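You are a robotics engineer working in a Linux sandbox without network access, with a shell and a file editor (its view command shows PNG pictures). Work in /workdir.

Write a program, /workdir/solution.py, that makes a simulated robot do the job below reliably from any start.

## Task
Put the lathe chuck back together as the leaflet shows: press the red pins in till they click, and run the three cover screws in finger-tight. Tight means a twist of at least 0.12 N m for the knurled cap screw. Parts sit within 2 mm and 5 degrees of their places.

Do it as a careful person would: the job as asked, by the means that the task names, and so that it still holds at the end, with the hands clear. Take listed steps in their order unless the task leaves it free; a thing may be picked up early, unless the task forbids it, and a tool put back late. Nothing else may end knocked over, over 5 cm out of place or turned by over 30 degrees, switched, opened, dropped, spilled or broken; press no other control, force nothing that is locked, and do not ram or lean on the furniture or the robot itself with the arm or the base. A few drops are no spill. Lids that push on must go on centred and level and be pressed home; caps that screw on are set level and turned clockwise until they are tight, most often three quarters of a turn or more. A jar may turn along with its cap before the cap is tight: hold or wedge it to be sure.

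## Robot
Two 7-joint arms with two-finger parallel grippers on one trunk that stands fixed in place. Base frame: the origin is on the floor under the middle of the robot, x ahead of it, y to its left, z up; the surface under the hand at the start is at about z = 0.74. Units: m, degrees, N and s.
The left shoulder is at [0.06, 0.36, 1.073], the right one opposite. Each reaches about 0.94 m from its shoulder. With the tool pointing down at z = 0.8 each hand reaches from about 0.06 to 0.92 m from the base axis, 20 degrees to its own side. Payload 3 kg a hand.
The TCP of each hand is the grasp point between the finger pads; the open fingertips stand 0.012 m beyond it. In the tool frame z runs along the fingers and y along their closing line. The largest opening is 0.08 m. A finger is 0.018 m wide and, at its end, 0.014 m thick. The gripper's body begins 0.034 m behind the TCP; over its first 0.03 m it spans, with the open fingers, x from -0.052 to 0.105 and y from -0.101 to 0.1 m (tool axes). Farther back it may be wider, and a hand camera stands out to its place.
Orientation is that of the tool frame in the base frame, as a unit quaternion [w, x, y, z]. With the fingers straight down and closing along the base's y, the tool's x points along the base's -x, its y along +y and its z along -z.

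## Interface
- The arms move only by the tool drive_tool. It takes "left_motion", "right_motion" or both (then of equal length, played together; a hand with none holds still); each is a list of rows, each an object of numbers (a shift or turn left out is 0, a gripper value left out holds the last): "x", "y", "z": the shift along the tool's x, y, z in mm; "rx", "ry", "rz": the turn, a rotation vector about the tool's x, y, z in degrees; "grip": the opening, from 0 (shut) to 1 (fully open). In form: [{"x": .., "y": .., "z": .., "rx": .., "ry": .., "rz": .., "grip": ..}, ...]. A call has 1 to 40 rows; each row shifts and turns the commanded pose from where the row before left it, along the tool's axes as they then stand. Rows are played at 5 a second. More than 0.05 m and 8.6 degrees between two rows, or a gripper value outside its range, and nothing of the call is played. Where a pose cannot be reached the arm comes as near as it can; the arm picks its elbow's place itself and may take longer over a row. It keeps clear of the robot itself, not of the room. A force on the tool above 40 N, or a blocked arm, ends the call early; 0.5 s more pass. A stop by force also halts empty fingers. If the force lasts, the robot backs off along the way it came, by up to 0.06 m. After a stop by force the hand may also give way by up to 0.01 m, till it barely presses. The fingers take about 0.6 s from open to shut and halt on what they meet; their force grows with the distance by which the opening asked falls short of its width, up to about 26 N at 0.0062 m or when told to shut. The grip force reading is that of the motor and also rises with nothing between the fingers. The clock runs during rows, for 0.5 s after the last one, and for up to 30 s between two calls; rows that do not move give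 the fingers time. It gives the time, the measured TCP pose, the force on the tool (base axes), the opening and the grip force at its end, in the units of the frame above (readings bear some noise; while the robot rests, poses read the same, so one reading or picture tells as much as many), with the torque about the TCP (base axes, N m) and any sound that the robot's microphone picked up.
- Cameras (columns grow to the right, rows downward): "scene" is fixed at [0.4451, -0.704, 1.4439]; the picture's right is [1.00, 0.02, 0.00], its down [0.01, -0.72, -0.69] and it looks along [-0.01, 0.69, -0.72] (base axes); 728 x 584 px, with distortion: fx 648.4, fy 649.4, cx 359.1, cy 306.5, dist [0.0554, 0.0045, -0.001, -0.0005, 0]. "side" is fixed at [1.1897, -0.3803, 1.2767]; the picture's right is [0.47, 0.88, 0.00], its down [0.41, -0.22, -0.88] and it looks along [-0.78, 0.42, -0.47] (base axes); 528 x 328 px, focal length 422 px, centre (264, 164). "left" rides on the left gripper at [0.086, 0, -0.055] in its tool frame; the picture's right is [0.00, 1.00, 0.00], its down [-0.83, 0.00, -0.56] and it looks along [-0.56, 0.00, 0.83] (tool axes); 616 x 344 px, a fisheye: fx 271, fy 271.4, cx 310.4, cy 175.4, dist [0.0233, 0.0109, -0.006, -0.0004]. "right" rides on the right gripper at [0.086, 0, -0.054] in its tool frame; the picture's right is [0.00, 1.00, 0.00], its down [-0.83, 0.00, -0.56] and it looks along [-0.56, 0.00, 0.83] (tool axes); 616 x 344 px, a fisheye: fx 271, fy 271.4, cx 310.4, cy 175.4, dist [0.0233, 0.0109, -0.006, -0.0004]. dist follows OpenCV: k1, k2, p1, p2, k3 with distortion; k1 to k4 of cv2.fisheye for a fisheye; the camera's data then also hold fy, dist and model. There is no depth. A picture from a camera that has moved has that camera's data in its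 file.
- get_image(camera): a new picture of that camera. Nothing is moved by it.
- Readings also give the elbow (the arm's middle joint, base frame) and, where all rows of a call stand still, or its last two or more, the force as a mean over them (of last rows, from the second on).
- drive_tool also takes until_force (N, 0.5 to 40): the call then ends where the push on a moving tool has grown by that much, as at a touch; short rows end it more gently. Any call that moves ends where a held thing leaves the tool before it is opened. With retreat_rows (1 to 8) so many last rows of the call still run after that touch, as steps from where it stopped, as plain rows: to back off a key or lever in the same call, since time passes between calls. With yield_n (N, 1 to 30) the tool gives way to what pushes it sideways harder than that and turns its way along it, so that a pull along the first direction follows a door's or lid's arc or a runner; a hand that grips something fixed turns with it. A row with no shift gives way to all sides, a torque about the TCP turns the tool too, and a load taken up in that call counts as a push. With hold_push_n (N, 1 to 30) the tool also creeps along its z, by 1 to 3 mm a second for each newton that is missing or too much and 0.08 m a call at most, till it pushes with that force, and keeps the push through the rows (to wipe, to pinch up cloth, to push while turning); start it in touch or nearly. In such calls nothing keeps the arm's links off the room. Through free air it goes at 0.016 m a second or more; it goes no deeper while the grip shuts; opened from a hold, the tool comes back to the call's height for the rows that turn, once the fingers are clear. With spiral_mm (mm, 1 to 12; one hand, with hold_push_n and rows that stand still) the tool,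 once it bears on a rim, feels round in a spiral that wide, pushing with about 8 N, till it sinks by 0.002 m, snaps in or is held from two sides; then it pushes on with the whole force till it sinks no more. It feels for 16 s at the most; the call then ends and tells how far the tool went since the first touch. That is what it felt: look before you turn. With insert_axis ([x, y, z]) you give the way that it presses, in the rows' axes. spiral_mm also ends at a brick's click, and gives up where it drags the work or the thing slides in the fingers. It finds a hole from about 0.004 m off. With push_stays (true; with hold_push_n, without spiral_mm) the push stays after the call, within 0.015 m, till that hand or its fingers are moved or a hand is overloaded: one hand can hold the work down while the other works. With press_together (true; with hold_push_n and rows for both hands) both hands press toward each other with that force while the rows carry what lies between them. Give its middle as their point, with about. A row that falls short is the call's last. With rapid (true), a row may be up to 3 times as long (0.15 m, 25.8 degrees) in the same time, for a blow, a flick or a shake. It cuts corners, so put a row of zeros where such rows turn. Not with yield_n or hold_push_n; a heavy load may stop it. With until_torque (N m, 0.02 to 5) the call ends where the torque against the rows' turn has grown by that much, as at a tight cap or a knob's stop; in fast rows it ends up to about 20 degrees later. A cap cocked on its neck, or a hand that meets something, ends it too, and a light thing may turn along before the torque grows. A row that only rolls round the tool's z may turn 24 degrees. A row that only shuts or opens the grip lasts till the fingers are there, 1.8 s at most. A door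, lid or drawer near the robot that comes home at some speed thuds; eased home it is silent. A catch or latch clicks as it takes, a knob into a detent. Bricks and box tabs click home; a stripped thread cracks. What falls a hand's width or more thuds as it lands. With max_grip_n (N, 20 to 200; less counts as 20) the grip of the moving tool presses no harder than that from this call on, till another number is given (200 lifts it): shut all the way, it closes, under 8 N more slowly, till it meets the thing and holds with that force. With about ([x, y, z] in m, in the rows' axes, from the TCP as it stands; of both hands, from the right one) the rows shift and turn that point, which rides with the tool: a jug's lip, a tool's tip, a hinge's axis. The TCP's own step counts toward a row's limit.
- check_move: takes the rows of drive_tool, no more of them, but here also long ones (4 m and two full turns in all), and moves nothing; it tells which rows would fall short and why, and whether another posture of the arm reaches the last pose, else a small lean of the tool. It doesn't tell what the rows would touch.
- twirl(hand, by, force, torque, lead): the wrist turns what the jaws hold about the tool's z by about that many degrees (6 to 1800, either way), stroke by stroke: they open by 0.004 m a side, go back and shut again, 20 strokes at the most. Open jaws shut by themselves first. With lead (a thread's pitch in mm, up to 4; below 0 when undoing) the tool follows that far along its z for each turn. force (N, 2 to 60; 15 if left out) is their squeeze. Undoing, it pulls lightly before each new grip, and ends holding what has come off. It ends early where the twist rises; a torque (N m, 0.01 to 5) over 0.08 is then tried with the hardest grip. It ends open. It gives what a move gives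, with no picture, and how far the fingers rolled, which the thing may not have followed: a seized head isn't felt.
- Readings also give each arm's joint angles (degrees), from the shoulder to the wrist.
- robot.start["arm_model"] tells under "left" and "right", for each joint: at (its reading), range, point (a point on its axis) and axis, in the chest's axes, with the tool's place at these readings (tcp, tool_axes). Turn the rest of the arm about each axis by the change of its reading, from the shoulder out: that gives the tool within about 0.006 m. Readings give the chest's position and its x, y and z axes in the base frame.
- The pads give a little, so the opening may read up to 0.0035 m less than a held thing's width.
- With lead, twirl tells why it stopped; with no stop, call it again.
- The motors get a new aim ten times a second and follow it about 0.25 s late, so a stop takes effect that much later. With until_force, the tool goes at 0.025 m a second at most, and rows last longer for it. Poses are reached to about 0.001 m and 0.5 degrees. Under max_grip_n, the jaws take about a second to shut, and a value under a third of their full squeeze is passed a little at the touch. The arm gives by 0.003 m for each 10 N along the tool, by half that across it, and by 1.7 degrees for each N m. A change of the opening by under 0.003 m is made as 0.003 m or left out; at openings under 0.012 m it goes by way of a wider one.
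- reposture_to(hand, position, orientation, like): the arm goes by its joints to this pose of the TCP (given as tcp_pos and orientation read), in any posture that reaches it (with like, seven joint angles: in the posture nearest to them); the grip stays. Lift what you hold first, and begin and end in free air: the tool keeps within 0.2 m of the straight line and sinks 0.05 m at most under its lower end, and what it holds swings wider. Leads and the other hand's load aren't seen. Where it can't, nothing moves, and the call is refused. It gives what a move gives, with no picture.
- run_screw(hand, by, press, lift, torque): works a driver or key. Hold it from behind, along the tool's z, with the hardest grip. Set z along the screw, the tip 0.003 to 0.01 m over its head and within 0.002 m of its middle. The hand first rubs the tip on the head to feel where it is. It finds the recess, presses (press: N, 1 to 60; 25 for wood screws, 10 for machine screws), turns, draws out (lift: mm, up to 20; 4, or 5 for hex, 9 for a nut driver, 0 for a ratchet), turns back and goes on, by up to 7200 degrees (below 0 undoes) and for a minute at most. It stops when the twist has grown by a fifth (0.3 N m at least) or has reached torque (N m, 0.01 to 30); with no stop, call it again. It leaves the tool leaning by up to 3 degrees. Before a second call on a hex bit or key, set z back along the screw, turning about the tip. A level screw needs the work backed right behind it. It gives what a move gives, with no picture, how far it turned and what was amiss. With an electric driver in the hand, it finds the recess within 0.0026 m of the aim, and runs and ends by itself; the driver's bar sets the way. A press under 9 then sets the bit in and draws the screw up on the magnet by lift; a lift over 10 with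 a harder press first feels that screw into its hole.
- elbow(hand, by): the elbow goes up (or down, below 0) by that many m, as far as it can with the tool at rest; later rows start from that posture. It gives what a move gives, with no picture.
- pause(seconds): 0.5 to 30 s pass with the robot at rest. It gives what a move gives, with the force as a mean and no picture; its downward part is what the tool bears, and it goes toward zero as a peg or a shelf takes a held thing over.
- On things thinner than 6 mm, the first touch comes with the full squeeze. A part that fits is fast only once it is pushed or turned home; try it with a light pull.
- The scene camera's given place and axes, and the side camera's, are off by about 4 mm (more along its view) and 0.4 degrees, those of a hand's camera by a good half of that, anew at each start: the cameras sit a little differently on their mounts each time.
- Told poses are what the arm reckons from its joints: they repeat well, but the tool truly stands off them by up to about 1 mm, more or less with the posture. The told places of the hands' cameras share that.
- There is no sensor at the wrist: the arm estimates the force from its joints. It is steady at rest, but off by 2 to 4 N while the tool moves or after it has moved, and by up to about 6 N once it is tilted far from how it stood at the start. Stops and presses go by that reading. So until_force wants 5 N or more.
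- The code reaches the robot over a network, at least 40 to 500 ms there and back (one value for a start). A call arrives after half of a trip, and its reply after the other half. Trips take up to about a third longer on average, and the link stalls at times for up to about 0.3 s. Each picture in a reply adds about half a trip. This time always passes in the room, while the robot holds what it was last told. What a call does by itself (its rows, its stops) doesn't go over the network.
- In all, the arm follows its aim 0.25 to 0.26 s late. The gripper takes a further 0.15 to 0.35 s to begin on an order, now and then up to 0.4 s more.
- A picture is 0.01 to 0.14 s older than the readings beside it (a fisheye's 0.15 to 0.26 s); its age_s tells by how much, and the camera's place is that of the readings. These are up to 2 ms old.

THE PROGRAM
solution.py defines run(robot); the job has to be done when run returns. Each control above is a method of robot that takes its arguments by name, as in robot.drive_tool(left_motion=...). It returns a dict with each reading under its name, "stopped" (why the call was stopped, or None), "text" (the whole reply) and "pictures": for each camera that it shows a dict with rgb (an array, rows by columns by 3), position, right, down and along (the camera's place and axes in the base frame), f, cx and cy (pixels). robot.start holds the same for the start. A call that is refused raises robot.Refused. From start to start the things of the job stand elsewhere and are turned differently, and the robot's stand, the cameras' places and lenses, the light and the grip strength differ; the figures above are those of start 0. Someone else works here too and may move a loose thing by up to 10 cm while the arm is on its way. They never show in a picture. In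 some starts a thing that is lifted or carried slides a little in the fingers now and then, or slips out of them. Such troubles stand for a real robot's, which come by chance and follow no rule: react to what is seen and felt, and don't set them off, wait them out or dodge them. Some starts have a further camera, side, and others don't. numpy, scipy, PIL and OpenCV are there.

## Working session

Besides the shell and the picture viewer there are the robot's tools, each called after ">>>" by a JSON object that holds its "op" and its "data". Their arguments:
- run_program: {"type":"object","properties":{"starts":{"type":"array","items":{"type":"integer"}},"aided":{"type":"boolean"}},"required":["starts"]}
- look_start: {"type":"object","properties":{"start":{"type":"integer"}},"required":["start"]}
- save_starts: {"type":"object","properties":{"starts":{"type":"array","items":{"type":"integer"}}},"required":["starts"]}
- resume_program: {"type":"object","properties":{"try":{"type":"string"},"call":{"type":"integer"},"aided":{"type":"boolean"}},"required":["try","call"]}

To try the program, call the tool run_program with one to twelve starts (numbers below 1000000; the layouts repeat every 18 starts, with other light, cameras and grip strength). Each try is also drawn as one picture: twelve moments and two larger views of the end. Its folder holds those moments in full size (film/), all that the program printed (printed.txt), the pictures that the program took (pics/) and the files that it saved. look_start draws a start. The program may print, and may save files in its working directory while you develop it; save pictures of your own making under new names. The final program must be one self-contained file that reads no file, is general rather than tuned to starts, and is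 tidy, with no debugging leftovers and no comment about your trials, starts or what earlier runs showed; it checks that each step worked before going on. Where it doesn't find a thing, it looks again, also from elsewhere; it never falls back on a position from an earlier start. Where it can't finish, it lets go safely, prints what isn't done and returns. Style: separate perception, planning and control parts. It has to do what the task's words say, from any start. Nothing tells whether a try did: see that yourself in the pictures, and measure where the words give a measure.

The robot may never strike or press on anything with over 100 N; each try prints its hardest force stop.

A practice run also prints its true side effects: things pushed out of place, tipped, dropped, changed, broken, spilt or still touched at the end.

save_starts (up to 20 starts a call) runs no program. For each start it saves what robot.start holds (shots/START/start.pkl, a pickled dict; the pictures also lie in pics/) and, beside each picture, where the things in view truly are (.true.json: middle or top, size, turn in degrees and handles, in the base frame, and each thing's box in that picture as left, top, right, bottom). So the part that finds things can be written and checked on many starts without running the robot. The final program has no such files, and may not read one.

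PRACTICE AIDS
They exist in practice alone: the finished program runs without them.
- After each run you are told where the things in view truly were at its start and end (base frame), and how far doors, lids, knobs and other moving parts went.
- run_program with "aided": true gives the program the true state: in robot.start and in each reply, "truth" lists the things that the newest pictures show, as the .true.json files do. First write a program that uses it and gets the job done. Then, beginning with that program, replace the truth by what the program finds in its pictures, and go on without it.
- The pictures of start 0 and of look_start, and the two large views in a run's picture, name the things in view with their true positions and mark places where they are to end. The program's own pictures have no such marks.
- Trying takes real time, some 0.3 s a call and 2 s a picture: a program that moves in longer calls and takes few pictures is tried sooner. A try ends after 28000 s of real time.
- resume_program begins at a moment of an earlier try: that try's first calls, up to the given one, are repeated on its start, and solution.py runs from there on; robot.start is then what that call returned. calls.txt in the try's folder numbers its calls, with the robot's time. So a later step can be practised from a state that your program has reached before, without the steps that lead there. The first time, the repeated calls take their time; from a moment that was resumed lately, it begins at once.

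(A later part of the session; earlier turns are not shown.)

>>> {"op": "run_program", "data": {"starts": [0]}}

```text
start 0: the program ran to its end; ended at 1503 s after 822 calls; force stops 2, the hardest at 62 N; side effects: none; picture: runs/017_start0/film.png
truly, at the start (base frame, m): scroll gear middle [0.609, 0.278, 0.752], turned 50.0 degrees; thrust ring middle [0.364, 0.267, 0.744], turned 50.0 degrees; back cover middle [0.561, 0.497, 0.75], turned -104.0 degrees; pinion middle [0.37, -0.135, 0.761], turned -77.0 degrees; pinion middle [0.384, -0.198, 0.761], turned -77.0 degrees; pinion middle [0.399, -0.262, 0.761], turned -77.0 degrees; retaining pin middle [0.571, -0.294, 0.746], turned -95.0 degrees; knurled cap screw middle [0.669, 0.166, 0.748], turned 59.0 degrees; retaining pin middle [0.684, -0.002, 0.746], turned -132.0 degrees; knurled cap screw middle [0.357, -0.034, 0.748], turned 94.0 degrees; retaining pin middle [0.64, -0.072, 0.746], turned -151.0 degrees; knurled cap screw middle [0.487, -0.352, 0.748], turned 40.0 degrees; parts block middle [0.427, -0.188, 0.749], turned -77.0 degrees; leaflet middle [0.845, 0.052, 0.873], turned -80.0 degrees
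truly, at the end (base frame, m): scroll gear middle [0.52, 0.1, 0.786], turned -98.0 degrees; thrust ring middle [0.52, 0.1, 0.802], turned 54.0 degrees; back cover middle [0.525, 0.108, 0.817], turned 150.0 degrees; pinion middle [0.495, 0.143, 0.794], turned -150.0 degrees; pinion middle [0.495, 0.058, 0.794], turned -30.0 degrees; pinion middle [0.569, 0.1, 0.794], turned 89.0 degrees; retaining pin middle [0.58, 0.1, 0.81], turned -118.0 degrees; knurled cap screw middle [0.527, 0.297, 0.748], turned 92.0 degrees; retaining pin middle [0.49, 0.152, 0.81], turned -88.0 degrees; knurled cap screw middle [0.46, 0.1, 0.813], turned -46.0 degrees; retaining pin middle [0.49, 0.048, 0.81], turned -151.0 degrees; knurled cap screw middle [0.55, 0.048, 0.813], turned -74.0 degrees; parts block middle [0.427, -0.188, 0.749], turned -77.0 degrees
Setback with the screw: the robot refused a move: it found no way there; nothing moved.
Setback with the screw: the robot refused a move: it found no way there; nothing moved.
Setback with the screw: the robot refused a move: it found no way there; nothing moved.
Setback with the screw: the robot refused a move: it found no way there; nothing moved.
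Setback with the screw: the robot refused a move: it found no way there; nothing moved.
Setback with the screw: the robot refused a move: it found no way there; nothing moved.
Setback with the screw: the robot refused a move: it found no way there; nothing moved.
Not done: the screw at 300 degrees round the chuck.
cpu 154 calls 822 pics 135
 599.6 NOTE cover [-0.11 -0.58  0.24 -0.06 -0.25 -0.04]
 752.9 SETBACK the robot refused a move: it found no way there; nothing moved
 961.5 NOTE screw height -0.21 -0.3
1156.2 NOTE screw height 0.05 -0.3
1184.8 SETBACK the robot refused a move: it found no way there; nothing moved
1245.1 SETBACK the robot refused a move: it found no way there; nothing moved
1321.2 SETBACK the robot refused a move: it found no way there; nothing moved
1396.1 SETBACK the robot refused a move: it found no way there; nothing moved
1452.2 SETBACK the robot refused a move: it found no way there; nothing moved
1499.3 SETBACK the robot refused a move: it found no way there; nothing moved
```

```bash
cd /workdir; cat dev/p2.out; sed -n 22,175p runs/017_start0/log.txt | cut -c1-190
```

```text
3 l l r r r rv0r r !l l  [60 no hand can get at the screw at [620.  30. 748.]] rs240 rs240 t31
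4 l r r r r r10v0r r r l rs240 r10v0rs240 rs240 t39
5 l l r r r r10v0rv0rv0rv0 [0 never direct at [ 500. -200.  746.]] r15v0rv0rv0rv0 [120 never direct at [ 500. -200.  746.]] r l r22v0rs240 r30v0r15v0r10v0r10v0 [180 never direct at [ 496. -198.  748.]] rv0r10v0r10v0r10v0 [300 never direct at [ 496. -198.  748.]] t88
6 l l r r r rv0r r10v0r !l l  [60 no hand can get at the screw at [741.  16. 748.]] rs240 r10v0rs240 t38
7 l l r r r r22v0r22v0r22v0r22v0 [0 never direct at [ 646. -142.  746.]] !lv0l  [240 no hand can get at the red pin at [609.  53. 746.]] l15 r10v0rs240 rv0rs240 !l30v0ls240 t50
8 l l30 r r r !l r r l r10v0rs240 rs240 rs240 t32
9 l l r r r  [0 no hand can get at the red pin at [639. 129. 746.]] rv0r r l rv10rs240 r45v19rs240 rs240 t36
10 l l r r r rv0r r r22v0r l rv0rs240 rv0rs240 rs240 t42
11 l l r r r r10v0r !l rv0r l rv0rv0rv0rv0 [60 never direct at [540. -80. 748.]] r15v0rs240 rv0rs240 t57
12 l l !l r r rv0r r rv0r l rv0rs240 rs240 rs240 t38
13 l r r r r r45v0r r10v0r r l rv0rs240 rv0rs240 r10v0rs240 t44
14 l l !l r r rv0r rv0r rv0r l rv0rs240 r10v0rs240 r22v0rs240 t45
15 l l r rv0r r r r10v0r r l rv0rs240 rv0rs240 r15v0rs240 t46
16 l l r r r  [0 no hand can get at the red pin at [599. -62. 756.]] !l  [240 no hand can get at the red pin at [ 513. -468.  751.]] l rv0rs240 r15v0rs240 rs240 t32
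17 l l  [0 no hand can get at the pinion at [ 487. -141.  761.]] r r !l r30v0r r l rv0rs240 rv0rs240 rv0rs240 t44
  42.1  #18 l J [519.3 103.6 890.4] F [-0.5  0.8 -0.6] w 80.0 [ 16  13  12 132  -5  36 -58]  
  45.6  #20 l J [523.1 102.6 890.7] F [ 0.8  2.5 -1.6] w 80.0 [  13   14   15  131   -6   36 -147]  
  45.6 FIT10 chuck pics [19, 21] at [520.18 100.35 810.25] axis [ 0. -0.  1.] score 0.5  
  47.5  #22 l J [627.  290.7 857.2] F [-1.4  1.  -1.4] w 80.0 [   4   22    3  123   -2   34 -142]  
  51.8  #24 l J [599.4 294.3 857.1] F [ 1.8  1.4 -1.7] w 80.0 [  6  19   1 129   0  32 -53]  
  51.8 FIT11 scroll gear pics [23, 25] at [609.58 278.67 741.15] axis [0.   0.01 1.  ] score 0.44  
  54.6  #26 l g [599.4 294.4 857.1] F [ 1.8  1.4 -1.8] w 72.0 j7 -53  
  59.1  #27 l J [609.2 278.9 812.7] F [-0.3  1.8  0.9] w 72.0 [  9  26   0 126   0  28  98]  
  59.1 FIT12 scroll gear pics [28] at [609.34 278.92 740.48] axis [ 0. -0.  1.] score 0.45 moved [-0.25  0.25 -0.66  0.22  0.11  0.  ]
  61.9  #29 l m9 [610.4 278.5 776.2] F [0.2 1.3 1.6] w 72.0 j7 98 {'until_force': 10} 
  63.1  #30 l m2 [609.4 278.7 776.6] F [0.8 1.4 0.8] w 72.0 j7 98  
  64.2  #31 l m2 [609.4 278.7 775.4] F [1.  1.4 1.4] w 72.0 j7 98  
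  65.3  #32 l m2 [609.4 278.8 776.5] F [ 0.   2.6 -0.3] w 72.0 j7 98  
  67.2  #33 l m6 [609.6 278.7 768.1] F [1.8 0.6 1.2] w 72.0 j7 98 {'until_force': 8} 
  69.0  #34 l g [609.5 278.8 768.1] F [0.4 0.8 1.2] w 51.5 j7 98  
  70.7  #35 l m5 [609.7 279.  813. ] F [ 0.   0.1 -6.5] w 51.5 j7 97  
  72.6  #36 l m4 [610.2 279.1 870.1] F [ 1.3  1.7 -6.7] w 51.5 j7 97  
  76.5  #37 l J [520.1 100.3 851.5] F [-0.9  2.2 -5.7] w 51.5 [ 16  18  12 132  -7  31 -26]  
  76.5 FIT13 scroll gear pics [38] at [ 0.15  0.14 27.53] axis [ 0.01 -0.01 -1.  ] score 0.35 moved [ 0.03 -0.12 -0.58  0.67  0.1   0.  ]
  77.9  #39 l m2 [521.  100.1 849.1] F [-1.3  2.6 -5.5] w 51.5 j7 -25  
  79.0  #40 l m2 [520.  100.2 849.4] F [-0.8  2.4 -5.3] w 51.5 j7 -25  
  80.1  #41 l m2 [520.7  99.9 849.9] F [-0.5  2.5 -4.8] w 51.5 j7 -25  
  81.2  #42 l m2 [520.9  99.9 850.2] F [-0.8  2.4 -5.5] w 51.5 j7 -25  
  86.3  #43 l m22 [520.4 100.3 802. ] F [ 0.8  3.5 -4.6] w 51.5 j7 -23 {'until_force': 8} stopped in row 22 (left hand): the force on the tool changed by as much as was asked; the commanded 
  87.4  #44 l m2 [520.5 100.3 801.8] F [ 0.8  4.6 -0.8] w 51.5 j7 -23 {'until_force': 8} 
  89.5  #45 l g [520.6 100.3 801.9] F [ 0.4  5.  -0.3] w 59.5 j7 -23  
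  91.2  #46 l m5 [519.9  99.8 849.9] F [ 1.2  2.2 -1.6] w 59.5 j7 -25  
  92.5  #47 l m3 [520.2 100.2 876.2] F [-1.4  1.  -0.4] w 59.5 j7 -26  
  93.8  #48 l g [520.2 100.2 876.2] F [-1.5  0.9 -0.3] w 79.5 j7 -26  
  95.7  #49 l J [374.4 259.6 849.1] F [ 0.7  0.3 -0.5] w 79.5 [ 12  -1   7 157  -5  41  -7]  
 100.8  #51 l J [383.4 269.6 848. ] F [-0.6  1.7  0.1] w 79.5 [   3   -6   13  168    4   18 -167]  
 100.8 FIT14 thrust ring pics [50, 52] at [363.73 267.19 740.93] axis [0. 0. 1.] score 0.56  
 104.2  #53 l g [383.5 269.6 848. ] F [-0.5  1.8  0.1] w 71.5 j7 -167  
 105.6  #54 l J [363.3 267.  801.1] F [-1.1  2.3  0.1] w 71.5 [  10    6    7  161    6   28 -173]  
 105.6 FIT15 thrust ring pics [55] at [363.95 267.12 740.31] axis [-0. -0.  1.] score 0.53 moved [ 0.22 -0.05 -0.62  0.09  0.   -0.  ]
 108.5  #56 l m9 [362.5 267.1 764.9] F [-1.2  1.8  0.1] w 71.5 j7 -172 {'until_force': 10} 
 109.6  #57 l m2 [362.6 267.2 765.1] F [-0.2  1.7 -0.1] w 71.5 j7 -171  
 110.7  #58 l m2 [363.2 267.4 764.1] F [-1.6  2.3  0.4] w 71.5 j7 -171  
 112.4  #59 l m5 [363.4 267.2 756.2] F [-1.4  2.8  2.2] w 71.5 j7 -172 {'until_force': 8} 
 114.2  #60 l g [363.5 267.2 756.2] F [-1.2  2.7  2.1] w 51.0 j7 -172  
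 115.9  #61 l m5 [362.4 267.3 801.3] F [-0.6  1.5 -2.1] w 51.0 j7 -172  
 117.4  #62 l m2 [362.3 267.7 820. ] F [-1.4  1.7 -2.1] w 51.0 j7 -172  
 119.4  #63 l J [520.   99.5 869.6] F [-1.5  2.4  0.5] w 51.0 [  15   21   13  121    4   52 -155]  
 120.7  #64 l m3 [519.7 101.2 840. ] F [1.1 2.2 0.1] w 51.0 j7 -154  
 120.7 FIT16 thrust ring pics [65] at [ 5.06 -0.08 14.52] axis [-0.27  0.01 -0.96] score 0.53 moved [ 0.78  0.05 -0.07  0.04 -0.35  0.  ]
 122.1  #66 l m2 [519.5 100.5 837.5] F [ 0.7  2.8 -0.2] w 51.0 j7 -154  
 123.2  #67 l m2 [519.3 100.6 837.4] F [ 0.7  2.9 -0.3] w 51.0 j7 -154  
 126.4  #68 l m12 [519.5 100.5 814.1] F [-0.2  2.3  2.8] w 51.0 j7 -154 {'until_force': 8} stopped in row 12 (left hand): the force on the tool changed by as much as was asked; the commanded
 127.7  #69 l m3 [519.8 100.4 814.1] F [-0.8  2.4  6.2] w 51.0 j7 -154 {'until_force': 8} 
 129.4  #70 l g [519.8 100.4 814.1] F [-0.4  2.4  2.6] w 59.0 j7 -154  
 130.7  #71 l m3 [519.7 101.  837.6] F [-1.3  1.9 -0.2] w 59.0 j7 -154  
 132.0  #72 l m3 [519.1 101.6 864.5] F [ 0.2  1.8 -0.8] w 59.0 j7 -154  
 136.3  #73 l J [ 399.6  470.6 1049.8] F [ 2.2  1.2 -1.2] w 59.0 [ -8 -34 -10 154  -6  59 -12]  
 138.6  #74 r J [ 377.  -129.5  822. ] F [-1.6 -0.7  0.7] w 80.0 [ 17   8  17 157  -9  16  12]  
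 142.1  #76 r J [ 377.9 -140.6  821.9] F [ 0.1  0.1 -1. ] w 80.0 [ 22   7  11 158  -6  15  99]  
 142.1 FIT17 block pics [75, 77] at [ 427.87 -188.87  739.37] axis [-0.  0.  1.] score 0.52 moved [-0.5   0.08  0.   -0.   -0.    0.04]
 142.1 FIT18 pinion pics [75, 77] at [ 347.49 -140.19  760.81] axis [0.97 0.23 0.01] score 0.29  
 142.1 FIT19 pinion pics [75, 77] at [ 347.49 -140.2   760.8 ] axis [0.97 0.23 0.01] score 0.29  
 148.3  #78 r g [ 377.9 -140.6  821.9] F [ 0.1  0.  -0.9] w 29.7 j7 98  
 155.2  #79 r J [ 353.9 -139.6  814.8] F [-0.5  0.6 -0.7] w 29.7 [  18    6   17  161   -9   13 -150]  
 155.2 FIT20 pinion pics [80] at [ 347.36 -140.08  760.79] axis [0.97 0.23 0.01] score 0.39 moved [-0.21 -0.14 -0.1  -0.11  0.32  0.  ]
 158.8  #81 r m9 [ 353.8 -138.4  778.2] F [ 0.   0.  -0.6] w 29.7 j7 -142 {'until_force': 10} 
 159.9  #82 r m2 [ 353.1 -138.3  777.4] F [ 0.3 -0.3 -0.6] w 29.7 j7 -141  
 161.0  #83 r m2 [ 353.  -138.3  777.4] F [-0.2  0.7 -0.2] w 29.7 j7 -140  
 162.2  #84 r m2 [ 353.1 -139.2  777.2] F [0.1 0.2 0.7] w 29.7 j7 -141  
 163.3  #85 r m2 [ 352.8 -139.2  778.3] F [-0.1  0.2  0.2] w 29.7 j7 -141  
 165.2  #86 r m6 [ 353.3 -137.8  769.3] F [-1.7 -0.1  0.7] w 29.7 j7 -141 {'until_force': 8} 
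 166.5  #87 r g [ 353.3 -137.9  769.3] F [-1.7 -0.5  0.4] w 17.0 j7 -140  
 168.2  #88 r m5 [ 353.8 -139.2  814.8] F [-0.4 -0.2 -1.4] w 17.0 j7 -149  
 171.7  #89 r J [462.3 200.1 870. ] F [0.  0.2 0.7] w 17.0 [ 38  40  19  94 -17  49 -57]  
 173.2  #90 r m4 [462.2 199.7 803. ] F [ 1.2 -0.3 -1.1] w 17.0 j7 -55  
 173.2 FIT21 pinion pics [91] at [-6.74 -0.18  7.68] axis [1.   0.03 0.03] score 0.34 moved [ 0.61 -0.11 -0.52 -1.19 -1.59  0.  ]
 174.7  #92 r m2 [463.5 198.3 802.6] F [ 0.  -0.7  0.6] w 17.0 j7 -55  
 175.8  #93 r m2 [463.8 197.2 802.8] F [ 0.  -0.5  0.2] w 17.0 j7 -55  
 176.9  #94 r m2 [463.8 198.2 803.2] F [ 0.2 -0.1  0.1] w 17.0 j7 -55  
 178.0  #95 r m2 [463.8 198.2 803.3] F [ 0.2 -0.1  0.2] w 17.0 j7 -55  
 181.3  #96 r m15 [475.2 177.5 802.3] F [-0.3  0.3 -0.3] w 17.0 j7 -57 {'until_force': 8} stopped in row 13 (right hand): the force on the tool changed by as much as was asked; the commanded
 183.2  #97 r m6 [480.7 168.4 802.5] F [1.3 0.5 0.9] w 17.0 j7 -57 {'until_force': 8} 
 184.8  #98 r g [480.7 168.4 802.5] F [ 0.8 -0.2  1.4] w 25.0 j7 -57  
 186.3  #99 r m4 [470.5 186.2 800.3] F [ 0.  -0.4 -0.2] w 25.0 j7 -56  
 187.6  #100 r g [470.6 186.2 800.3] F [ 0.3 -0.5 -0.2] w 0.0 j7 -56  
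 188.7  #101 r m2 [469.5 186.9 800.6] F [ 0.4 -0.6 -0.1] w 0.0 j7 -55  
 189.8  #102 r m2 [470.9 185.9 800.7] F [-0.2 -0.5  0.3] w 0.0 j7 -56  
 190.9  #103 r m2 [469.8 187.  800.6] F [-0.8  0.3  0.7] w 0.0 j7 -56  
 192.1  #104 r m2 [469.8 186.8 799.7] F [-1.1  0.2  0.1] w 0.0 j7 -55  
 195.2  #105 r m12 [479.8 169.9 801.3] F [-2.8  5.7 -0.4] w 0.0 j7 -57 {'until_force': 14} 
 196.5  #106 r m3 [472.  183.2 799.6] F [0.  0.2 0.3] w 0.0 j7 -55  
 197.8  #107 r m3 [469.9 187.2 825.5] F [-0.4 -0.1 -0.2] w 0.0 j7 -56  
 199.5  #108 r g [470.  187.2 825.6] F [-0.7 -0.2  0.1] w 80.0 j7 -56  
 201.1  #109 r m3 [470.2 186.6 870.1] F [0.2 0.9 1.2] w 80.0 j7 -57  
 203.9  #110 r J [ 391.8 -193.4  821.9] F [-0.1 -0.4 -0.1] w 80.0 [ 18   5   8 161  -3  14   0]  
 207.4  #112 r J [ 380.6 -193.4  821.7] F [ 0.7 -0.6 -0.2] w 80.0 [  8   4  18 163  -6  13 -89]  
 207.4 FIT22 block pics [111, 113] at [ 427.39 -188.1   739.37] axis [-0.  0.  1.] score 0.45 moved [-0.3   0.86  0.    0.   -0.   -0.2 ]
 207.4 FIT23 pinion pics [111, 113] at [ 362.16 -203.36  760.96] axis [0.98 0.22 0.02] score 0.33  
 207.4 FIT24 pinion pics [111, 113] at [ 362.16 -203.36  760.95] axis [0.98 0.22 0.02] score 0.33  
 213.2  #114 r g [ 380.6 -193.5  821.6] F [ 0.2 -0.9  0.1] w 29.7 j7 -88  
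 216.7  #115 r J [ 368.3 -202.2  814.9] F [ 0.5 -0.4 -0.3] w 29.7 [ 19   4   7 165  -3  11  17]  
 216.7 FIT25 pinion pics [116] at [ 362.58 -203.32  761.06] axis [0.98 0.22 0.  ] score 0.3 moved [-0.15  0.06  0.41 -0.13  0.09  0.  ]
 219.5  #117 r m9 [ 368.1 -201.3  777.4] F [ 0.1 -0.6  0.5] w 29.7 j7 20 {'until_force': 10} 
 220.6  #118 r m2 [ 368.2 -202.5  778.6] F [-0.1 -0.5  0.3] w 29.7 j7 20  
 221.7  #119 r m2 [ 368.  -202.5  777.9] F [-0.1 -1.2  0. ] w 29.7 j7 20  
 223.6  #120 r m6 [ 367.8 -201.7  770.1] F [-0.6 -0.5 -0.8] w 29.7 j7 21 {'until_force': 8} 
 224.9  #121 r g [ 367.8 -201.7  770.1] F [-0.7 -0.7 -0.5] w 16.8 j7 21  
 226.4  #122 r m4 [ 367.7 -202.4  814.6] F [ 0.8  0.8 -0.8] w 16.8 j7 16  
 228.7  #123 r J [463.3  -0.2 870.5] F [-0.6  0.4 -0.4] w 16.8 [ 23  18  18 129  -9  34 -12]  
 230.2  #124 r m4 [462.8  -0.6 803.4] F [-0.1  0.2  0.5] w 16.8 j7 -8  
 231.3  #125 r m2 [463.3  -0.4 803.9] F [-1.6 -0.5  0.7] w 16.8 j7 -8  
 231.3 FIT26 pinion pics [126] at [ 5.76 -0.14  8.69] axis [-1.   -0.    0.01] score 0.28 moved [ 0.21  0.15  0.11 -0.06 -0.39 -0.  ]
 232.7  #127 r m2 [463.4   1.4 803.3] F [-1.1  0.4 -0.1] w 16.8 j7 -7  
 233.8  #128 r m2 [464.3   1.5 803.6] F [-1.5  0.2  0.5] w 16.8 j7 -8  
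 234.9  #129 r m2 [463.9   1.3 803.9] F [-1.7  0.   0.4] w 16.8 j7 -8  
 238.6  #130 r m15 [480.2  30.6 803.5] F [-0.9 -0.4  0.3] w 16.8 j7 -7 {'until_force': 8} 
 239.9  #131 r g [480.2  30.6 803.5] F [-1.8 -0.3  0.9] w 24.8 j7 -7  
 241.2  #132 r m3 [470.9  12.9 801. ] F [ 0.2 -0.5  0.7] w 24.8 j7 -7  
 242.5  #133 r g [470.8  13.1 800.8] F [-0.1 -0.9  0.5] w 0.0 j7 -7  
 245.6  #134 r m12 [480.6  29.6 800.5] F [-3.4 -4.3  0.9] w 0.0 j7 -6 {'until_force': 14} 
 246.9  #135 r m3 [471.1  15.  800.7] F [ 0.3 -0.7  0. ] w 0.0 j7 -7  
 248.2  #136 r m3 [470.7  12.9 825.8] F [-0.2  0.  -0.6] w 0.0 j7 -8  
 249.7  #137 r g [470.7  13.  825.7] F [-0.3  0.3 -0.6] w 80.0 j7 -8  
 252.1  #138 r J [ 402.8 -254.1  821.5] F [-0.4  0.1 -0.6] w 80.0 [  9   4   7 163  -2  13 -42]  
 255.7  #140 r J [ 393.4 -260.1  821.9] F [ 0.5 -0.1  0.8] w 80.0 [   2    2   14  165   -3   13 -131]  
 255.7 FIT27 block pics [139, 141] at [ 426.7  -186.98  739.37] axis [-0. -0.  1.] score 0.48 moved [-0.42  1.24  0.    0.   -0.   -0.1 ]
 255.7 FIT28 pinion pics [139, 141] at [ 376.54 -266.74  760.8 ] axis [0.97 0.22 0.01] score 0.38  
 255.7 FIT29 pinion pics [139, 141] at [ 376.55 -266.74  760.8 ] axis [0.97 0.22 0.01] score 0.38  
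 261.3  #142 r g [ 393.3 -260.   821.9] F [0.6 0.1 0.7] w 30.5 j7 -131  
 265.4  #143 r J [ 382.5 -265.   814.6] F [-0.5  0.4 -0.1] w 30.5 [ 12   3   4 167  -2  10   5]  
 265.4 FIT30 pinion pics [144] at [ 376.86 -266.77  760.95] axis [0.97 0.22 0.  ] score 0.3 moved [-0.05  0.09  0.3   0.05  0.22  0.  ]
 268.2  #145 r m9 [ 382.3 -265.2  777.3] F [0.5 0.5 0.1] w 30.5 j7 6 {'until_force': 10} 
 269.9  #146 r m5 [ 382.6 -265.2  770.1] F [-1.3 -1.   0.1] w 30.5 j7 7 {'until_force': 8} 
 271.2  #147 r g [ 382.5 -265.2  770.1] F [-1.6 -1.2  0.3] w 16.8 j7 7  
 272.7  #148 r m4 [ 382.  -265.8  814.9] F [ 0.5  0.  -0.9] w 16.8 j7 4  
 277.3  #149 r J [636.1 100.9 870. ] F [-0.7  1.  -0.3] w 16.8 [  27   48   15   78  -14   56 -134]  
 278.7  #150 r m4 [635.7 100.4 804.3] F [-0.7  0.3 -0.3] w 16.8 j7 -133  
 278.7 FIT31 pinion pics [151] at [ 5.87 -0.49  8.68] axis [-1.    0.02 -0.01] score 0.32 moved [0.46 0.42 0.32 0.72 0.02 0.  ]
 280.1  #152 r m2 [634.   99.9 803.7] F [-0.3  0.1  0.2] w 16.8 j7 -132  
 283.8  #153 r m15 [601.   99.9 803.1] F [-0.4  1.   0.2] w 16.8 j7 -131 {'until_force': 8} 
 285.1  #154 r g [601.1  99.9 803.1] F [-0.4  0.7  1. ] w 24.8 j7 -131  
 286.5  #155 r m3 [619.7 100.2 800. ] F [-0.5  0.1 -1.1] w 24.8 j7 -133  
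 287.8  #156 r g [620.  100.2 800.4] F [-0.6  0.2 -0.8] w 0.0 j7 -133  
 290.9  #157 r m12 [601.4 100.3 800.7] F [ 4.6  0.1 -0.8] w 0.0 j7 -131 {'until_force': 14} 
 292.2  #158 r m3 [617.8 100.5 800.2] F [-0.9 -0.5  0. ] w 0.0 j7 -133  
 293.5  #159 r m3 [621.  100.5 825.2] F [-0.3  0.1  0.9] w 0.0 j7 -133  
 295.0  #160 r g [620.9 100.5 825. ] F [-0.2  0.1  0.8] w 80.0 j7 -133  
 299.6  #161 r J [695.4   8.5 870.4] F [-0.8 -0.9 -0.5] w 80.0 [23 47 10 79 -9 55  5]  
 301.1  #162 r m4 [695.1   7.7 807.8] F [-0.4 -0.1  0.9] w 80.0 j7 4  
 303.3  #164 r m4 [695.3   8.  870.1] F [-1.  -0.5 -0.8] w 80.0 j7 4  
 306.4  #165 r J [666.2  14.2 820.1] F [-1.1 -0.6  0.5] w 80.0 [ 28  45   6  92 -34  39 -92]  
 307.5  #166 r m2 [666.   13.1 803.1] F [-0.7  0.  -0.1] w 80.0 j7 -91  
 307.5 FIT32 red pin pics [163, 167] at [684.57  -2.75 747.13] axis [-0.65 -0.76 -0.01] score 0.45  
 307.5 FIT33 red pin pics [163, 167] at [684.57  -2.76 747.14] axis [-0.65 -0.76 -0.01] score 0.45  
 312.2  #168 r g [666.   13.1 803.3] F [-0.5 -0.4 -0.1] w 18.0 j7 -91  
 313.5  #169 r m2 [665.9  13.1 819.6] F [-0.1  0.2  0.9] w 18.0 j7 -92  
 316.2  #170 r J [677.7 -10.6 819.8] F [-0.5 -0.1  0.7] w 18.0 [ 22  47   9  87  -9  47 -15]  
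 317.3  #171 r m2 [676.9 -11.4 799. ] F [-0.1  0.6 -0.4] w 18.0 j7 -14  
```

View /workdir/runs/017_start0/film.png

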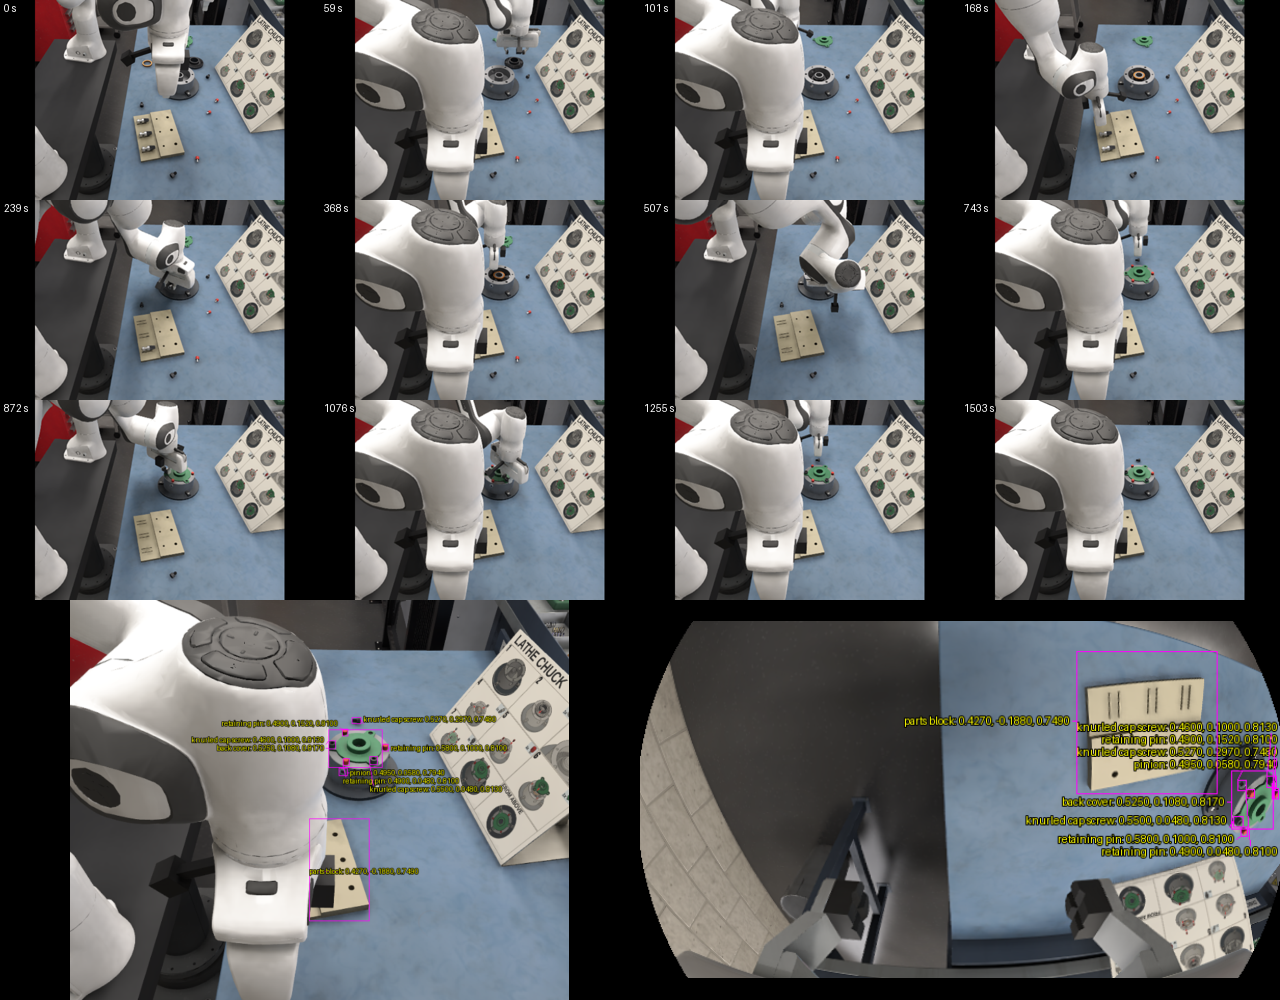

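```bash
cd /workdir && sed -i 's/stopped in row \([0-9]*\) ([a-z]* hand): the force on the tool changed by as much as was asked.*/STOP\1/' runs/017_start0/log.txt; sed -n 176,240p runs/017_start0/log.txt | cut -c1-170; echo ...; grep -n "36}" runs/017_start0/log.txt | cut -c1-260; grep -n "REFUSED" runs/017_start0/log.txt | cut -c1-60
```

```text
 318.4  #172 r m2 [677.7 -10.7 799.1] F [-0.4  0.6 -1.5] w 18.0 j7 -15  
 319.6  #173 r m2 [677.7 -11.7 799.4] F [-0.9  0.4 -0.8] w 18.0 j7 -14  
 319.6 FIT34 red pin pics [174] at [684.75  -2.41 747.19] axis [-0.65 -0.76  0.  ] score 0.47 moved [ 0.24  0.09 -0.38 -0.22  0.05  0.  ]
 322.4  #175 r m9 [676.7 -11.5 761.8] F [0.3 0.9 0.5] w 18.0 j7 -14 {'until_force': 10} 
 323.5  #176 r m2 [677.5 -10.1 762.6] F [0.1 0.2 0.6] w 18.0 j7 -14  
 324.6  #177 r m2 [677.2 -11.4 761.2] F [0.  0.4 0.1] w 18.0 j7 -14  
 325.7  #178 r m2 [677.3 -11.6 762.3] F [ 0.4 -0.3 -0.1] w 18.0 j7 -14  
 326.8  #179 r m2 [677.5 -10.7 761.2] F [ 0.6 -0.7  0.1] w 18.0 j7 -14  
 328.5  #180 r m5 [677.5 -11.  754.4] F [ 0.4 -0.6 -0.4] w 18.0 j7 -14 {'until_force': 8} 
 329.9  #181 r g [677.5 -11.4 754.5] F [-0.5 -1.4  0.3] w 4.7 j7 -14  
 331.4  #182 r m4 [676.9 -11.  798.8] F [-0.6 -0.5 -0.1] w 4.7 j7 -14  
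 335.3  #183 r J [649.8  -4.6 849.7] F [-0.5 -0.1 -1.7] w 4.7 [   4   41   25  104   55   32 -115]  
 335.3 FIT35 red pin pics [184] at [-11.08  -0.08   7.07] axis [ 1. -0. -0.] score 0.58 moved [ 0.4  -0.06 -0.23  0.13  0.16  0.  ]
 336.9  #185 l g [ 400.1  469.9 1050.1] F [ 0.9  1.8 -1.2] w 20.0 j7 -12  
 339.8  #186 l J [650.   67.8 911.9] F [-1.8  3.3 -2. ] w 20.0 [  6  29  15 110  59  43 -27]  
 341.5  #187 l m5 [649.8  34.1 877. ] F [-1.3  3.  -2.5] w 20.0 j7 -27  
 341.5 FIT36 red pin pics [188] at [650.12   9.2  851.94] axis [ 0.   -0.71 -0.7 ] score 0.41 moved [-1.1  -0.18 -0.28 -0.02 -0.06  0.  ]
 342.9  #189 l m2 [650.1  28.9 871.9] F [-0.6  3.5  0.6] w 20.0 j7 -27  
 345.4  #190 l m9 [650.3  18.7 862.4] F [-1.9  5.3 -1.2] w 20.0 j7 -27 {'until_force': 8} 
 346.7  #191 l g [650.4  19.1 862.2] F [-1.6  6.1 -0.5] w 11.5 j7 -28  
 347.8  #192 r g [650.   -5.1 849.8] F [0.  0.  0.5] w 21.7 j7 -114  
 349.5  #193 r m5 [650.1 -39.8 885.3] F [0.1 1.2 0.1] w 21.7 j7 -114  
 351.0  #194 r m3 [649.8 -40.4 919.9] F [-0.8  1.  -0.5] w 21.7 j7 -111  
 354.2  #195 r J [ 400.  -470.3 1049.7] F [-0.5 -0.5  0. ] w 21.7 [ -8 -34 -10 154  -6  59 -13]  
 356.9  #196 l J [490.3 151.9 870. ] F [ 0.4  0.2 -1.4] w 11.2 [ 16   9   9 142  -2  29  27]  
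 358.2  #197 l m3 [490.7 152.3 840.1] F [0.6 2.1 2.2] w 11.2 j7 29  
 359.3  #198 l m2 [490.8 152.3 840.2] F [0.  3.3 1.4] w 11.2 j7 27  
 360.4  #199 l m2 [490.2 152.6 840.5] F [0.5 3.3 0.2] w 11.2 j7 29  
 361.5  #200 l m2 [490.1 152.8 840.3] F [ 0.   3.5 -0.2] w 11.2 j7 28  
 362.6  #201 l m2 [490.4 152.3 840.3] F [-1.2  4.5 -0.4] w 11.2 j7 28  
 362.6 FIT37 red pin pics [202] at [ 0.37 -0.01 14.55] axis [-0.    0.01  1.  ] score 0.46 moved [ 0.11 -0.01  0.3  -0.44 -0.03  0.  ]
 364.0  #203 l m2 [490.3 152.4 838.4] F [-1.7  3.9  0.4] w 11.2 j7 28  
 366.0  #204 l m6 [491.1 152.6 831. ] F [-1.9  2.8  7. ] w 11.8 j7 28 {'until_force': 8} 
 367.7  #205 l g [491.1 152.6 831. ] F [-0.1  1.8  1. ] w 19.8 j7 28  
 369.0  #206 l m3 [489.8 152.2 839.2] F [-0.4  1.2 -1.9] w 19.8 j7 28  
 370.3  #207 l g [489.8 152.2 839.4] F [-1.1  1.6 -1.3] w 0.0 j7 28  
 371.4  #208 l m2 [490.1 152.4 841.6] F [-0.7  1.6 -2.4] w 0.0 j7 28  
 374.4  #209 l m14 [489.7 153.5 833.2] F [0.5 3.4 1.2] w 10.0 j7 28 {'until_force': 36} heard: snap | stops so far: 1, the hardest at 62 N | stopped in row 12 (left hand)
 375.4  #210 l m2 [490.5 152.3 841.3] F [ 0.2  3.5 -0.3] w 0.0 j7 29  stops so far: 1, the hardest at 62 N
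 378.0  #211 l m10 [490.3 152.3 833.2] F [0.1 1.9 1.3] w 0.0 j7 28 {'until_force': 7} stops so far: 1, the hardest at 62 N | STOP9
 379.3  #212 l m4 [490.3 152.4 833.2] F [ 0.5  1.3 -0.1] w 0.0 j7 28 {'until_force': 7} stops so far: 1, the hardest at 62 N | STOP3
 380.4  #213 l m2 [490.1 152.2 841.8] F [-0.6  0.1 -1.9] w 0.0 j7 29  stops so far: 1, the hardest at 62 N
 381.8  #214 l m3 [490.7 152.  867.1] F [0.4 1.4 0. ] w 0.0 j7 27  stops so far: 1, the hardest at 62 N
 384.7  #215 l J [ 400.7  469.3 1049.8] F [ 0.6  1.6 -2.3] w 0.0 [ -7 -33 -10 154  -6  59 -12]  stops so far: 1, the hardest at 62 N
 386.8  #216 r g [ 400.  -470.2 1049.7] F [ 0.6 -0.1  0. ] w 79.8 j7 -12  stops so far: 1, the hardest at 62 N
 390.1  #217 r J [641.4 -64.  808.5] F [-0.5  0.1  0.4] w 79.8 [ 18  40  10 103 -10  39 -87]  stops so far: 1, the hardest at 62 N
 393.7  #219 r J [642.1 -75.1 809. ] F [-1.2 -0.7 -0.2] w 79.8 [  17   39   10  104  -10   38 -177]  stops so far: 1, the hardest at 62 N
 393.7 FIT38 red pin pics [218, 220] at [640.37 -72.63 747.72] axis [-0.89 -0.45  0.  ] score 0.47  
 393.7 FIT39 red pin pics [218, 220] at [640.37 -72.63 747.72] axis [-0.89 -0.45  0.  ] score 0.47  
 398.6  #221 r g [642.2 -75.1 809. ] F [-1.  -0.5 -0.3] w 17.7 j7 -177  stops so far: 1, the hardest at 62 N
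 403.9  #222 r J [630.5 -77.1 799.3] F [-0.6 -0.4  1.1] w 17.7 [ 19  38   8 107  -8  35   5]  stops so far: 1, the hardest at 62 N
 403.9 FIT40 red pin pics [223] at [640.78 -72.72 747.06] axis [-0.89 -0.46  0.  ] score 0.5 moved [ 0.11 -0.27 -0.33  0.59  0.04 -0.  ]
 406.7  #224 r m9 [630.4 -78.1 761.4] F [ 0.7 -0.7  0.1] w 17.7 j7 5 {'until_force': 10} stops so far: 1, the hardest at 62 N
 407.8  #225 r m2 [630.9 -78.  761.7] F [ 0.9 -1.2  0.8] w 17.7 j7 4  stops so far: 1, the hardest at 62 N
 408.9  #226 r m2 [630.9 -78.  761.6] F [ 1.1 -1.4  0.8] w 17.7 j7 4  stops so far: 1, the hardest at 62 N
 410.0  #227 r m2 [630.9 -76.8 762.9] F [0.  0.1 0.9] w 17.7 j7 5  stops so far: 1, the hardest at 62 N
 411.2  #228 r m2 [629.9 -78.  761.9] F [0.6 0.  1.1] w 17.7 j7 5  stops so far: 1, the hardest at 62 N
 412.9  #229 r m5 [631.3 -77.7 753.7] F [-0.5 -0.5  0.4] w 17.7 j7 4 {'until_force': 8} stops so far: 1, the hardest at 62 N
 414.2  #230 r g [631.1 -77.1 753.8] F [-0.2 -1.  -0.7] w 4.7 j7 5  stops so far: 1, the hardest at 62 N
 415.9  #231 r m5 [630.2 -78.  799.2] F [ 0.5  0.2 -0.2] w 4.7 j7 4  stops so far: 1, the hardest at 62 N
 420.7  #232 r J [515.  -49.6 890.2] F [-1.1  0.2 -0.2] w 4.7 [  13   16   16  132   77   36 -130]  stops so far: 1, the hardest at 62 N
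 420.7 FIT41 red pin pics [233] at [-10.42  -0.08   6.72] axis [ 1.  0. -0.] score 0.58 moved [ 0.09 -0.1  -0.08  0.14 -0.07  0.  ]
 423.1  #234 l g [ 399.7  470.5 1049.7] F [ 0.9  2.7 -0.5] w 20.0 j7 -12  stops so far: 1, the hardest at 62 N
 426.0  #235 l J [515.   21.8 951.7] F [-1.3  3.8 -1.4] w 20.0 [ 17   9  14 132  73  38 -30]  stops so far: 1, the hardest at 62 N
 427.7  #236 l m5 [515.  -10.8 917.9] F [ 0.6  3.3 -1.3] w 20.0 j7 -32  stops so far: 1, the hardest at 62 N
...
213: 374.4  #209 l m14 [489.7 153.5 833.2] F [0.5 3.4 1.2] w 10.0 j7 28 {'until_force': 36} heard: snap | stops so far: 1, the hardest at 62 N | stopped in row 12 (left hand): the force on the tool passed its limit at 62 N (the readings are from after the stop
265: 464.4  #261 l m14 [490.2  47.8 833.3] F [1.8 1.6 1.2] w 0.0 j7 -16 {'until_force': 36} heard: snap | stops so far: 2, the hardest at 62 N | stopped in row 11 (left hand): the force on the tool passed its limit at 42 N (the readings are from after the stop
314: 545.7  #309 l m14 [582.1 101.3 833.2] F [-1.9  2.3  2.4] w 0.0 j7 1 {'until_force': 36} heard: snap | stops so far: 2, the hardest at 62 N | STOP14
430: 752.9 #425 REFUSED reposture_to {'hand': 'left', 'posit
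672:1184.8 #662 REFUSED reposture_to {'hand': 'left', 'posit
704:1245.1 #695 REFUSED reposture_to {'hand': 'left', 'posit
740:1321.2 #734 REFUSED reposture_to {'hand': 'left', 'posit
774:1396.1 #771 REFUSED reposture_to {'hand': 'left', 'posit
798:1452.2 #799 REFUSED reposture_to {'hand': 'left', 'posit
816:1499.3 #821 REFUSED reposture_to {'hand': 'left', 'posit
```

```bash
cd /workdir && sed -i 's/stops so far: [0-9]*, the hardest at [0-9]* N\( | \)\?//; s/stopped in row \([0-9]*\) ([a-z]* hand): the torque.*/TORQ\1/' runs/017_start0/log.txt; sed -n 352,432p runs/017_start0/log.txt | cut -c1-150; sed -n 430p runs/017_start0/log.txt
```

```text
 608.6  #349 l J [662.6 149.4 843.2] F [-0.5  1.6  0.5] w 79.8 [ 16  33   4 107  -4  40  82]  
 608.6 FIT55 screw pics [348, 350] at [668.62 164.53 749.22] axis [ 0.51  0.86 -0.02] score 0.6  
 608.6 FIT56 screw pics [348, 350] at [668.59 164.63 749.33] axis [ 0.51  0.86 -0.01] score 0.6  
 614.3  #351 l g [662.5 149.4 843.1] F [-0.5  1.5  0.6] w 26.7 j7 81  
 619.5  #352 l J [663.  156.8 870.3] F [ 0.5  2.3 -0.3] w 26.7 [ 16  29   5 111 -28  38 -91]  
 621.1  #353 l m4 [663.5 156.9 801. ] F [-0.8  1.1  0.6] w 26.7 j7 -86  
 621.1 FIT57 screw pics [354] at [668.36 164.49 748.87] axis [0.51 0.86 0.  ] score 0.47 moved [-0.03 -0.13 -0.23 -0.14  0.05  0.  ]
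 623.9  #355 l m9 [662.7 157.7 764.1] F [1.1 1.4 1.2] w 26.7 j7 -85 {'until_force': 10} 
 625.0  #356 l m2 [662.7 156.6 764.5] F [0.4 1.7 0.5] w 26.7 j7 -85  
 626.1  #357 l m2 [663.3 157.7 764.3] F [0.3 0.9 0.2] w 26.7 j7 -85  
 627.2  #358 l m2 [663.6 156.8 764.5] F [ 0.4  1.2 -0.5] w 26.7 j7 -85  
 628.3  #359 l m2 [663.5 157.6 764.5] F [ 0.5  0.6 -1.2] w 26.7 j7 -85  
 630.2  #360 l m6 [663.3 156.9 755.8] F [0.9 1.2 0.1] w 26.7 j7 -85 {'until_force': 8} 
 631.5  #361 l g [663.5 156.7 756.7] F [1.2 0.5 0.8] w 15.8 j7 -85  
 633.1  #362 l m4 [662.7 157.3 800.5] F [-1.4  0.9 -1.2] w 15.8 j7 -87  
 635.3  #363 l m4 [663.  158.1 870.7] F [-0.9  0.9 -2.3] w 15.8 j7 -91  
 638.6  #364 l J [629.8 197.6 870.1] F [-0.3  3.4 -1.1] w 15.8 [ 11  29   4 107   2  57  14]  
 640.2  #365 l m4 [630.  197.5 799.9] F [-1.7  3.1 -1.9] w 15.8 j7 14  
 644.3  #366 l m17 [630.1 197.1 756.8] F [0.6 2.5 1.2] w 15.8 j7 13 {'until_force': 6} STOP17
 645.8  #367 l m3 [630.3 197.1 756.8] F [-0.3  2.3  1.4] w 15.8 j7 13 {'until_force': 6} STOP3
 646.9  #368 l g [630.3 197.1 756.8] F [-0.3  2.1  1.4] w 25.7 j7 13  
 648.3  #369 l m4 [630.2 197.7 799.4] F [-1.3  1.1 -0.4] w 25.7 j7 14  
 650.0  #370 l g [630.2 197.6 799.3] F [-1.5  1.1 -0.3] w 80.0 j7 14  
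 651.6  #371 l J [628.4 194.5 812.8] F [ 0.3  2.8 -2.1] w 80.0 [ 12  31   4 118  -4  32  19]  
 653.8  #373 l m4 [628.1 193.8 870. ] F [ 0.6  4.5 -2.4] w 80.0 j7 18  
 657.5  #374 l J [614.2 189.2 812.1] F [0.2 2.5 0.8] w 80.0 [  12   29    5  120   -5   31 -100]  
 657.5 FIT58 screw pics [372, 375] at [622.2  199.03 748.56] axis [-1.    0.02 -0.04] score 0.51  
 657.5 FIT59 screw pics [372, 375] at [622.23 199.05 748.52] axis [-1.    0.02 -0.04] score 0.51  
 664.4  #376 l g [614.2 189.2 812.2] F [0.3 2.5 0.8] w 26.5 j7 -99  
 665.7  #377 l m2 [614.1 189.3 820.4] F [-0.8  1.6 -3.1] w 26.5 j7 -99  
 669.3  #378 l J [626.4 199.1 800.7] F [-0.3  2.2 -1. ] w 26.5 [ 11  37   4 106   1  52  12]  
 669.3 FIT60 screw pics [379] at [622.35 199.05 748.49] axis [-1.    0.03 -0.  ] score 0.54 moved [-0.26  0.   -0.13 -0.59 -0.04  0.  ]
 672.1  #380 l m9 [626.3 198.9 764.8] F [0.1 3.2 0.1] w 26.5 j7 12 {'until_force': 10} 
 673.2  #381 l m2 [626.4 199.2 763.6] F [0.3 2.1 0.7] w 26.5 j7 12  
 674.3  #382 l m2 [626.2 199.3 764.1] F [0.2 1.6 0.5] w 26.5 j7 12  
 676.0  #383 l m5 [627.5 198.4 756.9] F [-1.3  2.   1.5] w 26.5 j7 12 {'until_force': 8} 
 677.3  #384 l g [627.5 198.4 757. ] F [-0.8  1.6  0.3] w 15.2 j7 12  
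 678.8  #385 l m4 [626.  198.8 800.2] F [-0.9  1.6 -1.8] w 15.2 j7 13  
 680.2  #386 l J [630.1 200.3 800.6] F [-1.3  1.2 -0.2] w 15.2 [ 11  38   4 104   2  54  13]  
 684.3  #387 l m17 [630.  199.9 756.8] F [-0.7  2.6  2.8] w 15.2 j7 13 {'until_force': 6} 
 685.6  #388 l g [630.1 199.9 755.7] F [-0.2  1.8  1.1] w 25.3 j7 13  
 687.3  #389 l m5 [630.4 200.1 801.6] F [-0.8  2.4 -1.8] w 25.3 j7 13  
 688.9  #390 l g [630.3 200.1 801.4] F [-0.8  2.4 -1.7] w 79.5 j7 13  
 690.5  #391 l J [632.1 198.7 811.6] F [ 1.6  2.5 -0.6] w 79.5 [ 12  31   3 117  -4  32  19]  
 692.4  #393 l m2 [632.  198.7 820.4] F [ 1.7  1.8 -1.4] w 79.5 j7 18  
 696.2  #394 l J [617.9 193.5 820. ] F [-0.3  0.7  0.3] w 79.5 [  12   29    5  120   -4   31 -101]  
 697.3  #395 l m2 [616.4 193.2 812.1] F [0.6 1.9 0.7] w 79.5 j7 -100  
 697.3 FIT61 screw pics [392, 396] at [624.58 199.88 748.99] axis [-1.   -0.01 -0.01] score 0.51  
 697.3 FIT62 screw pics [392, 396] at [624.62 199.86 748.95] axis [-1.   -0.01 -0.02] score 0.51  
 704.4  #397 l g [616.6 193.  812. ] F [-0.5  1.3  0.9] w 26.7 j7 -99  
 708.2  #398 l J [629.7 199.7 819.9] F [ 0.3  2.  -1.3] w 26.7 [ 12  30   4 118  -3  33  19]  
 709.4  #399 l m2 [629.5 200.  799.2] F [ 0.   3.4 -0.5] w 26.7 j7 18  
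 709.4 FIT63 screw pics [400] at [625.   199.71 748.86] axis [-1.   -0.02  0.  ] score 0.52 moved [-0.04 -0.16 -0.37  0.33  0.07  0.  ]
 712.2  #401 l m9 [629.6 200.2 762.7] F [1.7 2.4 1. ] w 26.7 j7 18 {'until_force': 10} 
 714.1  #402 l m6 [629.7 200.3 754.1] F [0.5 1.5 0.6] w 26.7 j7 18 {'until_force': 8} 
 715.4  #403 l g [629.6 199.6 754.1] F [0.1 1.4 0.4] w 15.2 j7 19  
 717.1  #404 l m5 [629.5 200.3 799.3] F [ 0.5 -0.1 -1.9] w 15.2 j7 18  
 718.6  #405 l m2 [629.5 200.3 820. ] F [ 0.1  3.  -2.1] w 15.2 j7 18  
 720.3  #406 l J [529.8 297.5 798.1] F [0.9 1.9 0.4] w 15.2 [  7  20   1 142   0  19   8]  
 724.5  #407 l m17 [529.6 297.9 754.2] F [-0.3  1.4  1.6] w 15.2 j7 7 {'until_force': 6} STOP17
 725.7  #408 l m2 [529.6 298.  754.2] F [-1.9  1.3  4.8] w 15.2 j7 7 {'until_force': 6} STOP2
 726.8  #409 l g [529.6 298.  754.2] F [-0.3  1.   1.4] w 25.3 j7 7  
 728.5  #410 l m4 [529.6 297.1 797.7] F [-1.7  2.6 -2.5] w 25.3 j7 7  
 730.4  #411 l g [529.7 297.2 797.6] F [-1.6  2.6 -2.6] w 80.0 j7 7  
 731.6  #412 l J [531.1 296.1 812.6] F [-0.2  2.  -2.3] w 80.0 [  7  18   1 142   0  21   8]  
 735.1  #414 l J [521.1 289.5 812.3] F [1.1 2.4 0.2] w 80.0 [  6  17   2 143  -2  20 -80]  
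 735.1 FIT64 screw pics [413, 415] at [524.67 297.95 749.05] axis [-1.    0.02 -0.01] score 0.53  
 735.1 FIT65 screw pics [413, 415] at [524.81 297.79 748.79] axis [-1.   -0.01 -0.03] score 0.55  
 740.0  #416 l g [521.1 289.5 812.4] F [0.9 2.2 0.1] w 19.5 j7 -79  
 743.1  #417 l J [514.2 297.8 799.4] F [1.  0.1 0.7] w 19.5 [  9  18  -1 144   1  17   8]  
 743.1 FIT66 screw pics [418] at [525.02 297.68 748.56] axis [-1.   -0.01  0.01] score 0.52 moved [-0.34 -0.11 -0.21  0.38  0.31  0.  ]
 746.0  #419 l m9 [513.3 297.9 761.6] F [0.3 2.3 1.4] w 19.5 j7 7 {'until_force': 10} 
 747.1  #420 l m2 [513.3 297.6 761.8] F [-0.6  3.4  0.4] w 19.5 j7 7  
 748.2  #421 l m2 [513.9 297.5 762. ] F [-0.4  2.5 -0.1] w 19.5 j7 7  
 750.1  #422 l m6 [513.9 297.7 754.2] F [0.3 2.5 0.4] w 19.5 j7 8 {'until_force': 8} 
 751.4  #423 l g [513.9 297.7 754.2] F [0.5 2.4 0.5] w 6.7 j7 8  
 752.9  #424 l m4 [514.2 297.9 798.6] F [ 0.4  1.1 -2. ] w 6.7 j7 6  
 752.9 SETBACK the robot refused a move: it found no way there; nothing moved
 752.9 #425 REFUSED reposture_to {'hand': 'left', 'position': [0.425, 0.22, 0.85], 'orientation': [0.21949819938655474, 0.7567978077333786, 0.52991552
 755.1  #426 l J [515.4 297.7 798.6] F [ 1.1  1.5 -1.8] w 6.7 [  8  18   0 144   1  18   7]  
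 759.3  #427 l m17 [515.2 297.5 753.7] F [-0.7  1.9  0.2] w 6.7 j7 7 {'until_force': 6} STOP17
 752.9 #425 REFUSED reposture_to {'hand': 'left', 'position': [0.425, 0.22, 0.85], 'orientation': [0.21949819938655474, 0.7567978077333786, 0.5299155298754943, -0.3134759159373914], 'like': [3.7598640382013926, 9.289278445637688, 2.5677746489295292, 147.5029052904731, 57.465858579808284, 53.962626615491125, -151.6064732776577]} the robot refused a move: it found no way there; nothing moved
```

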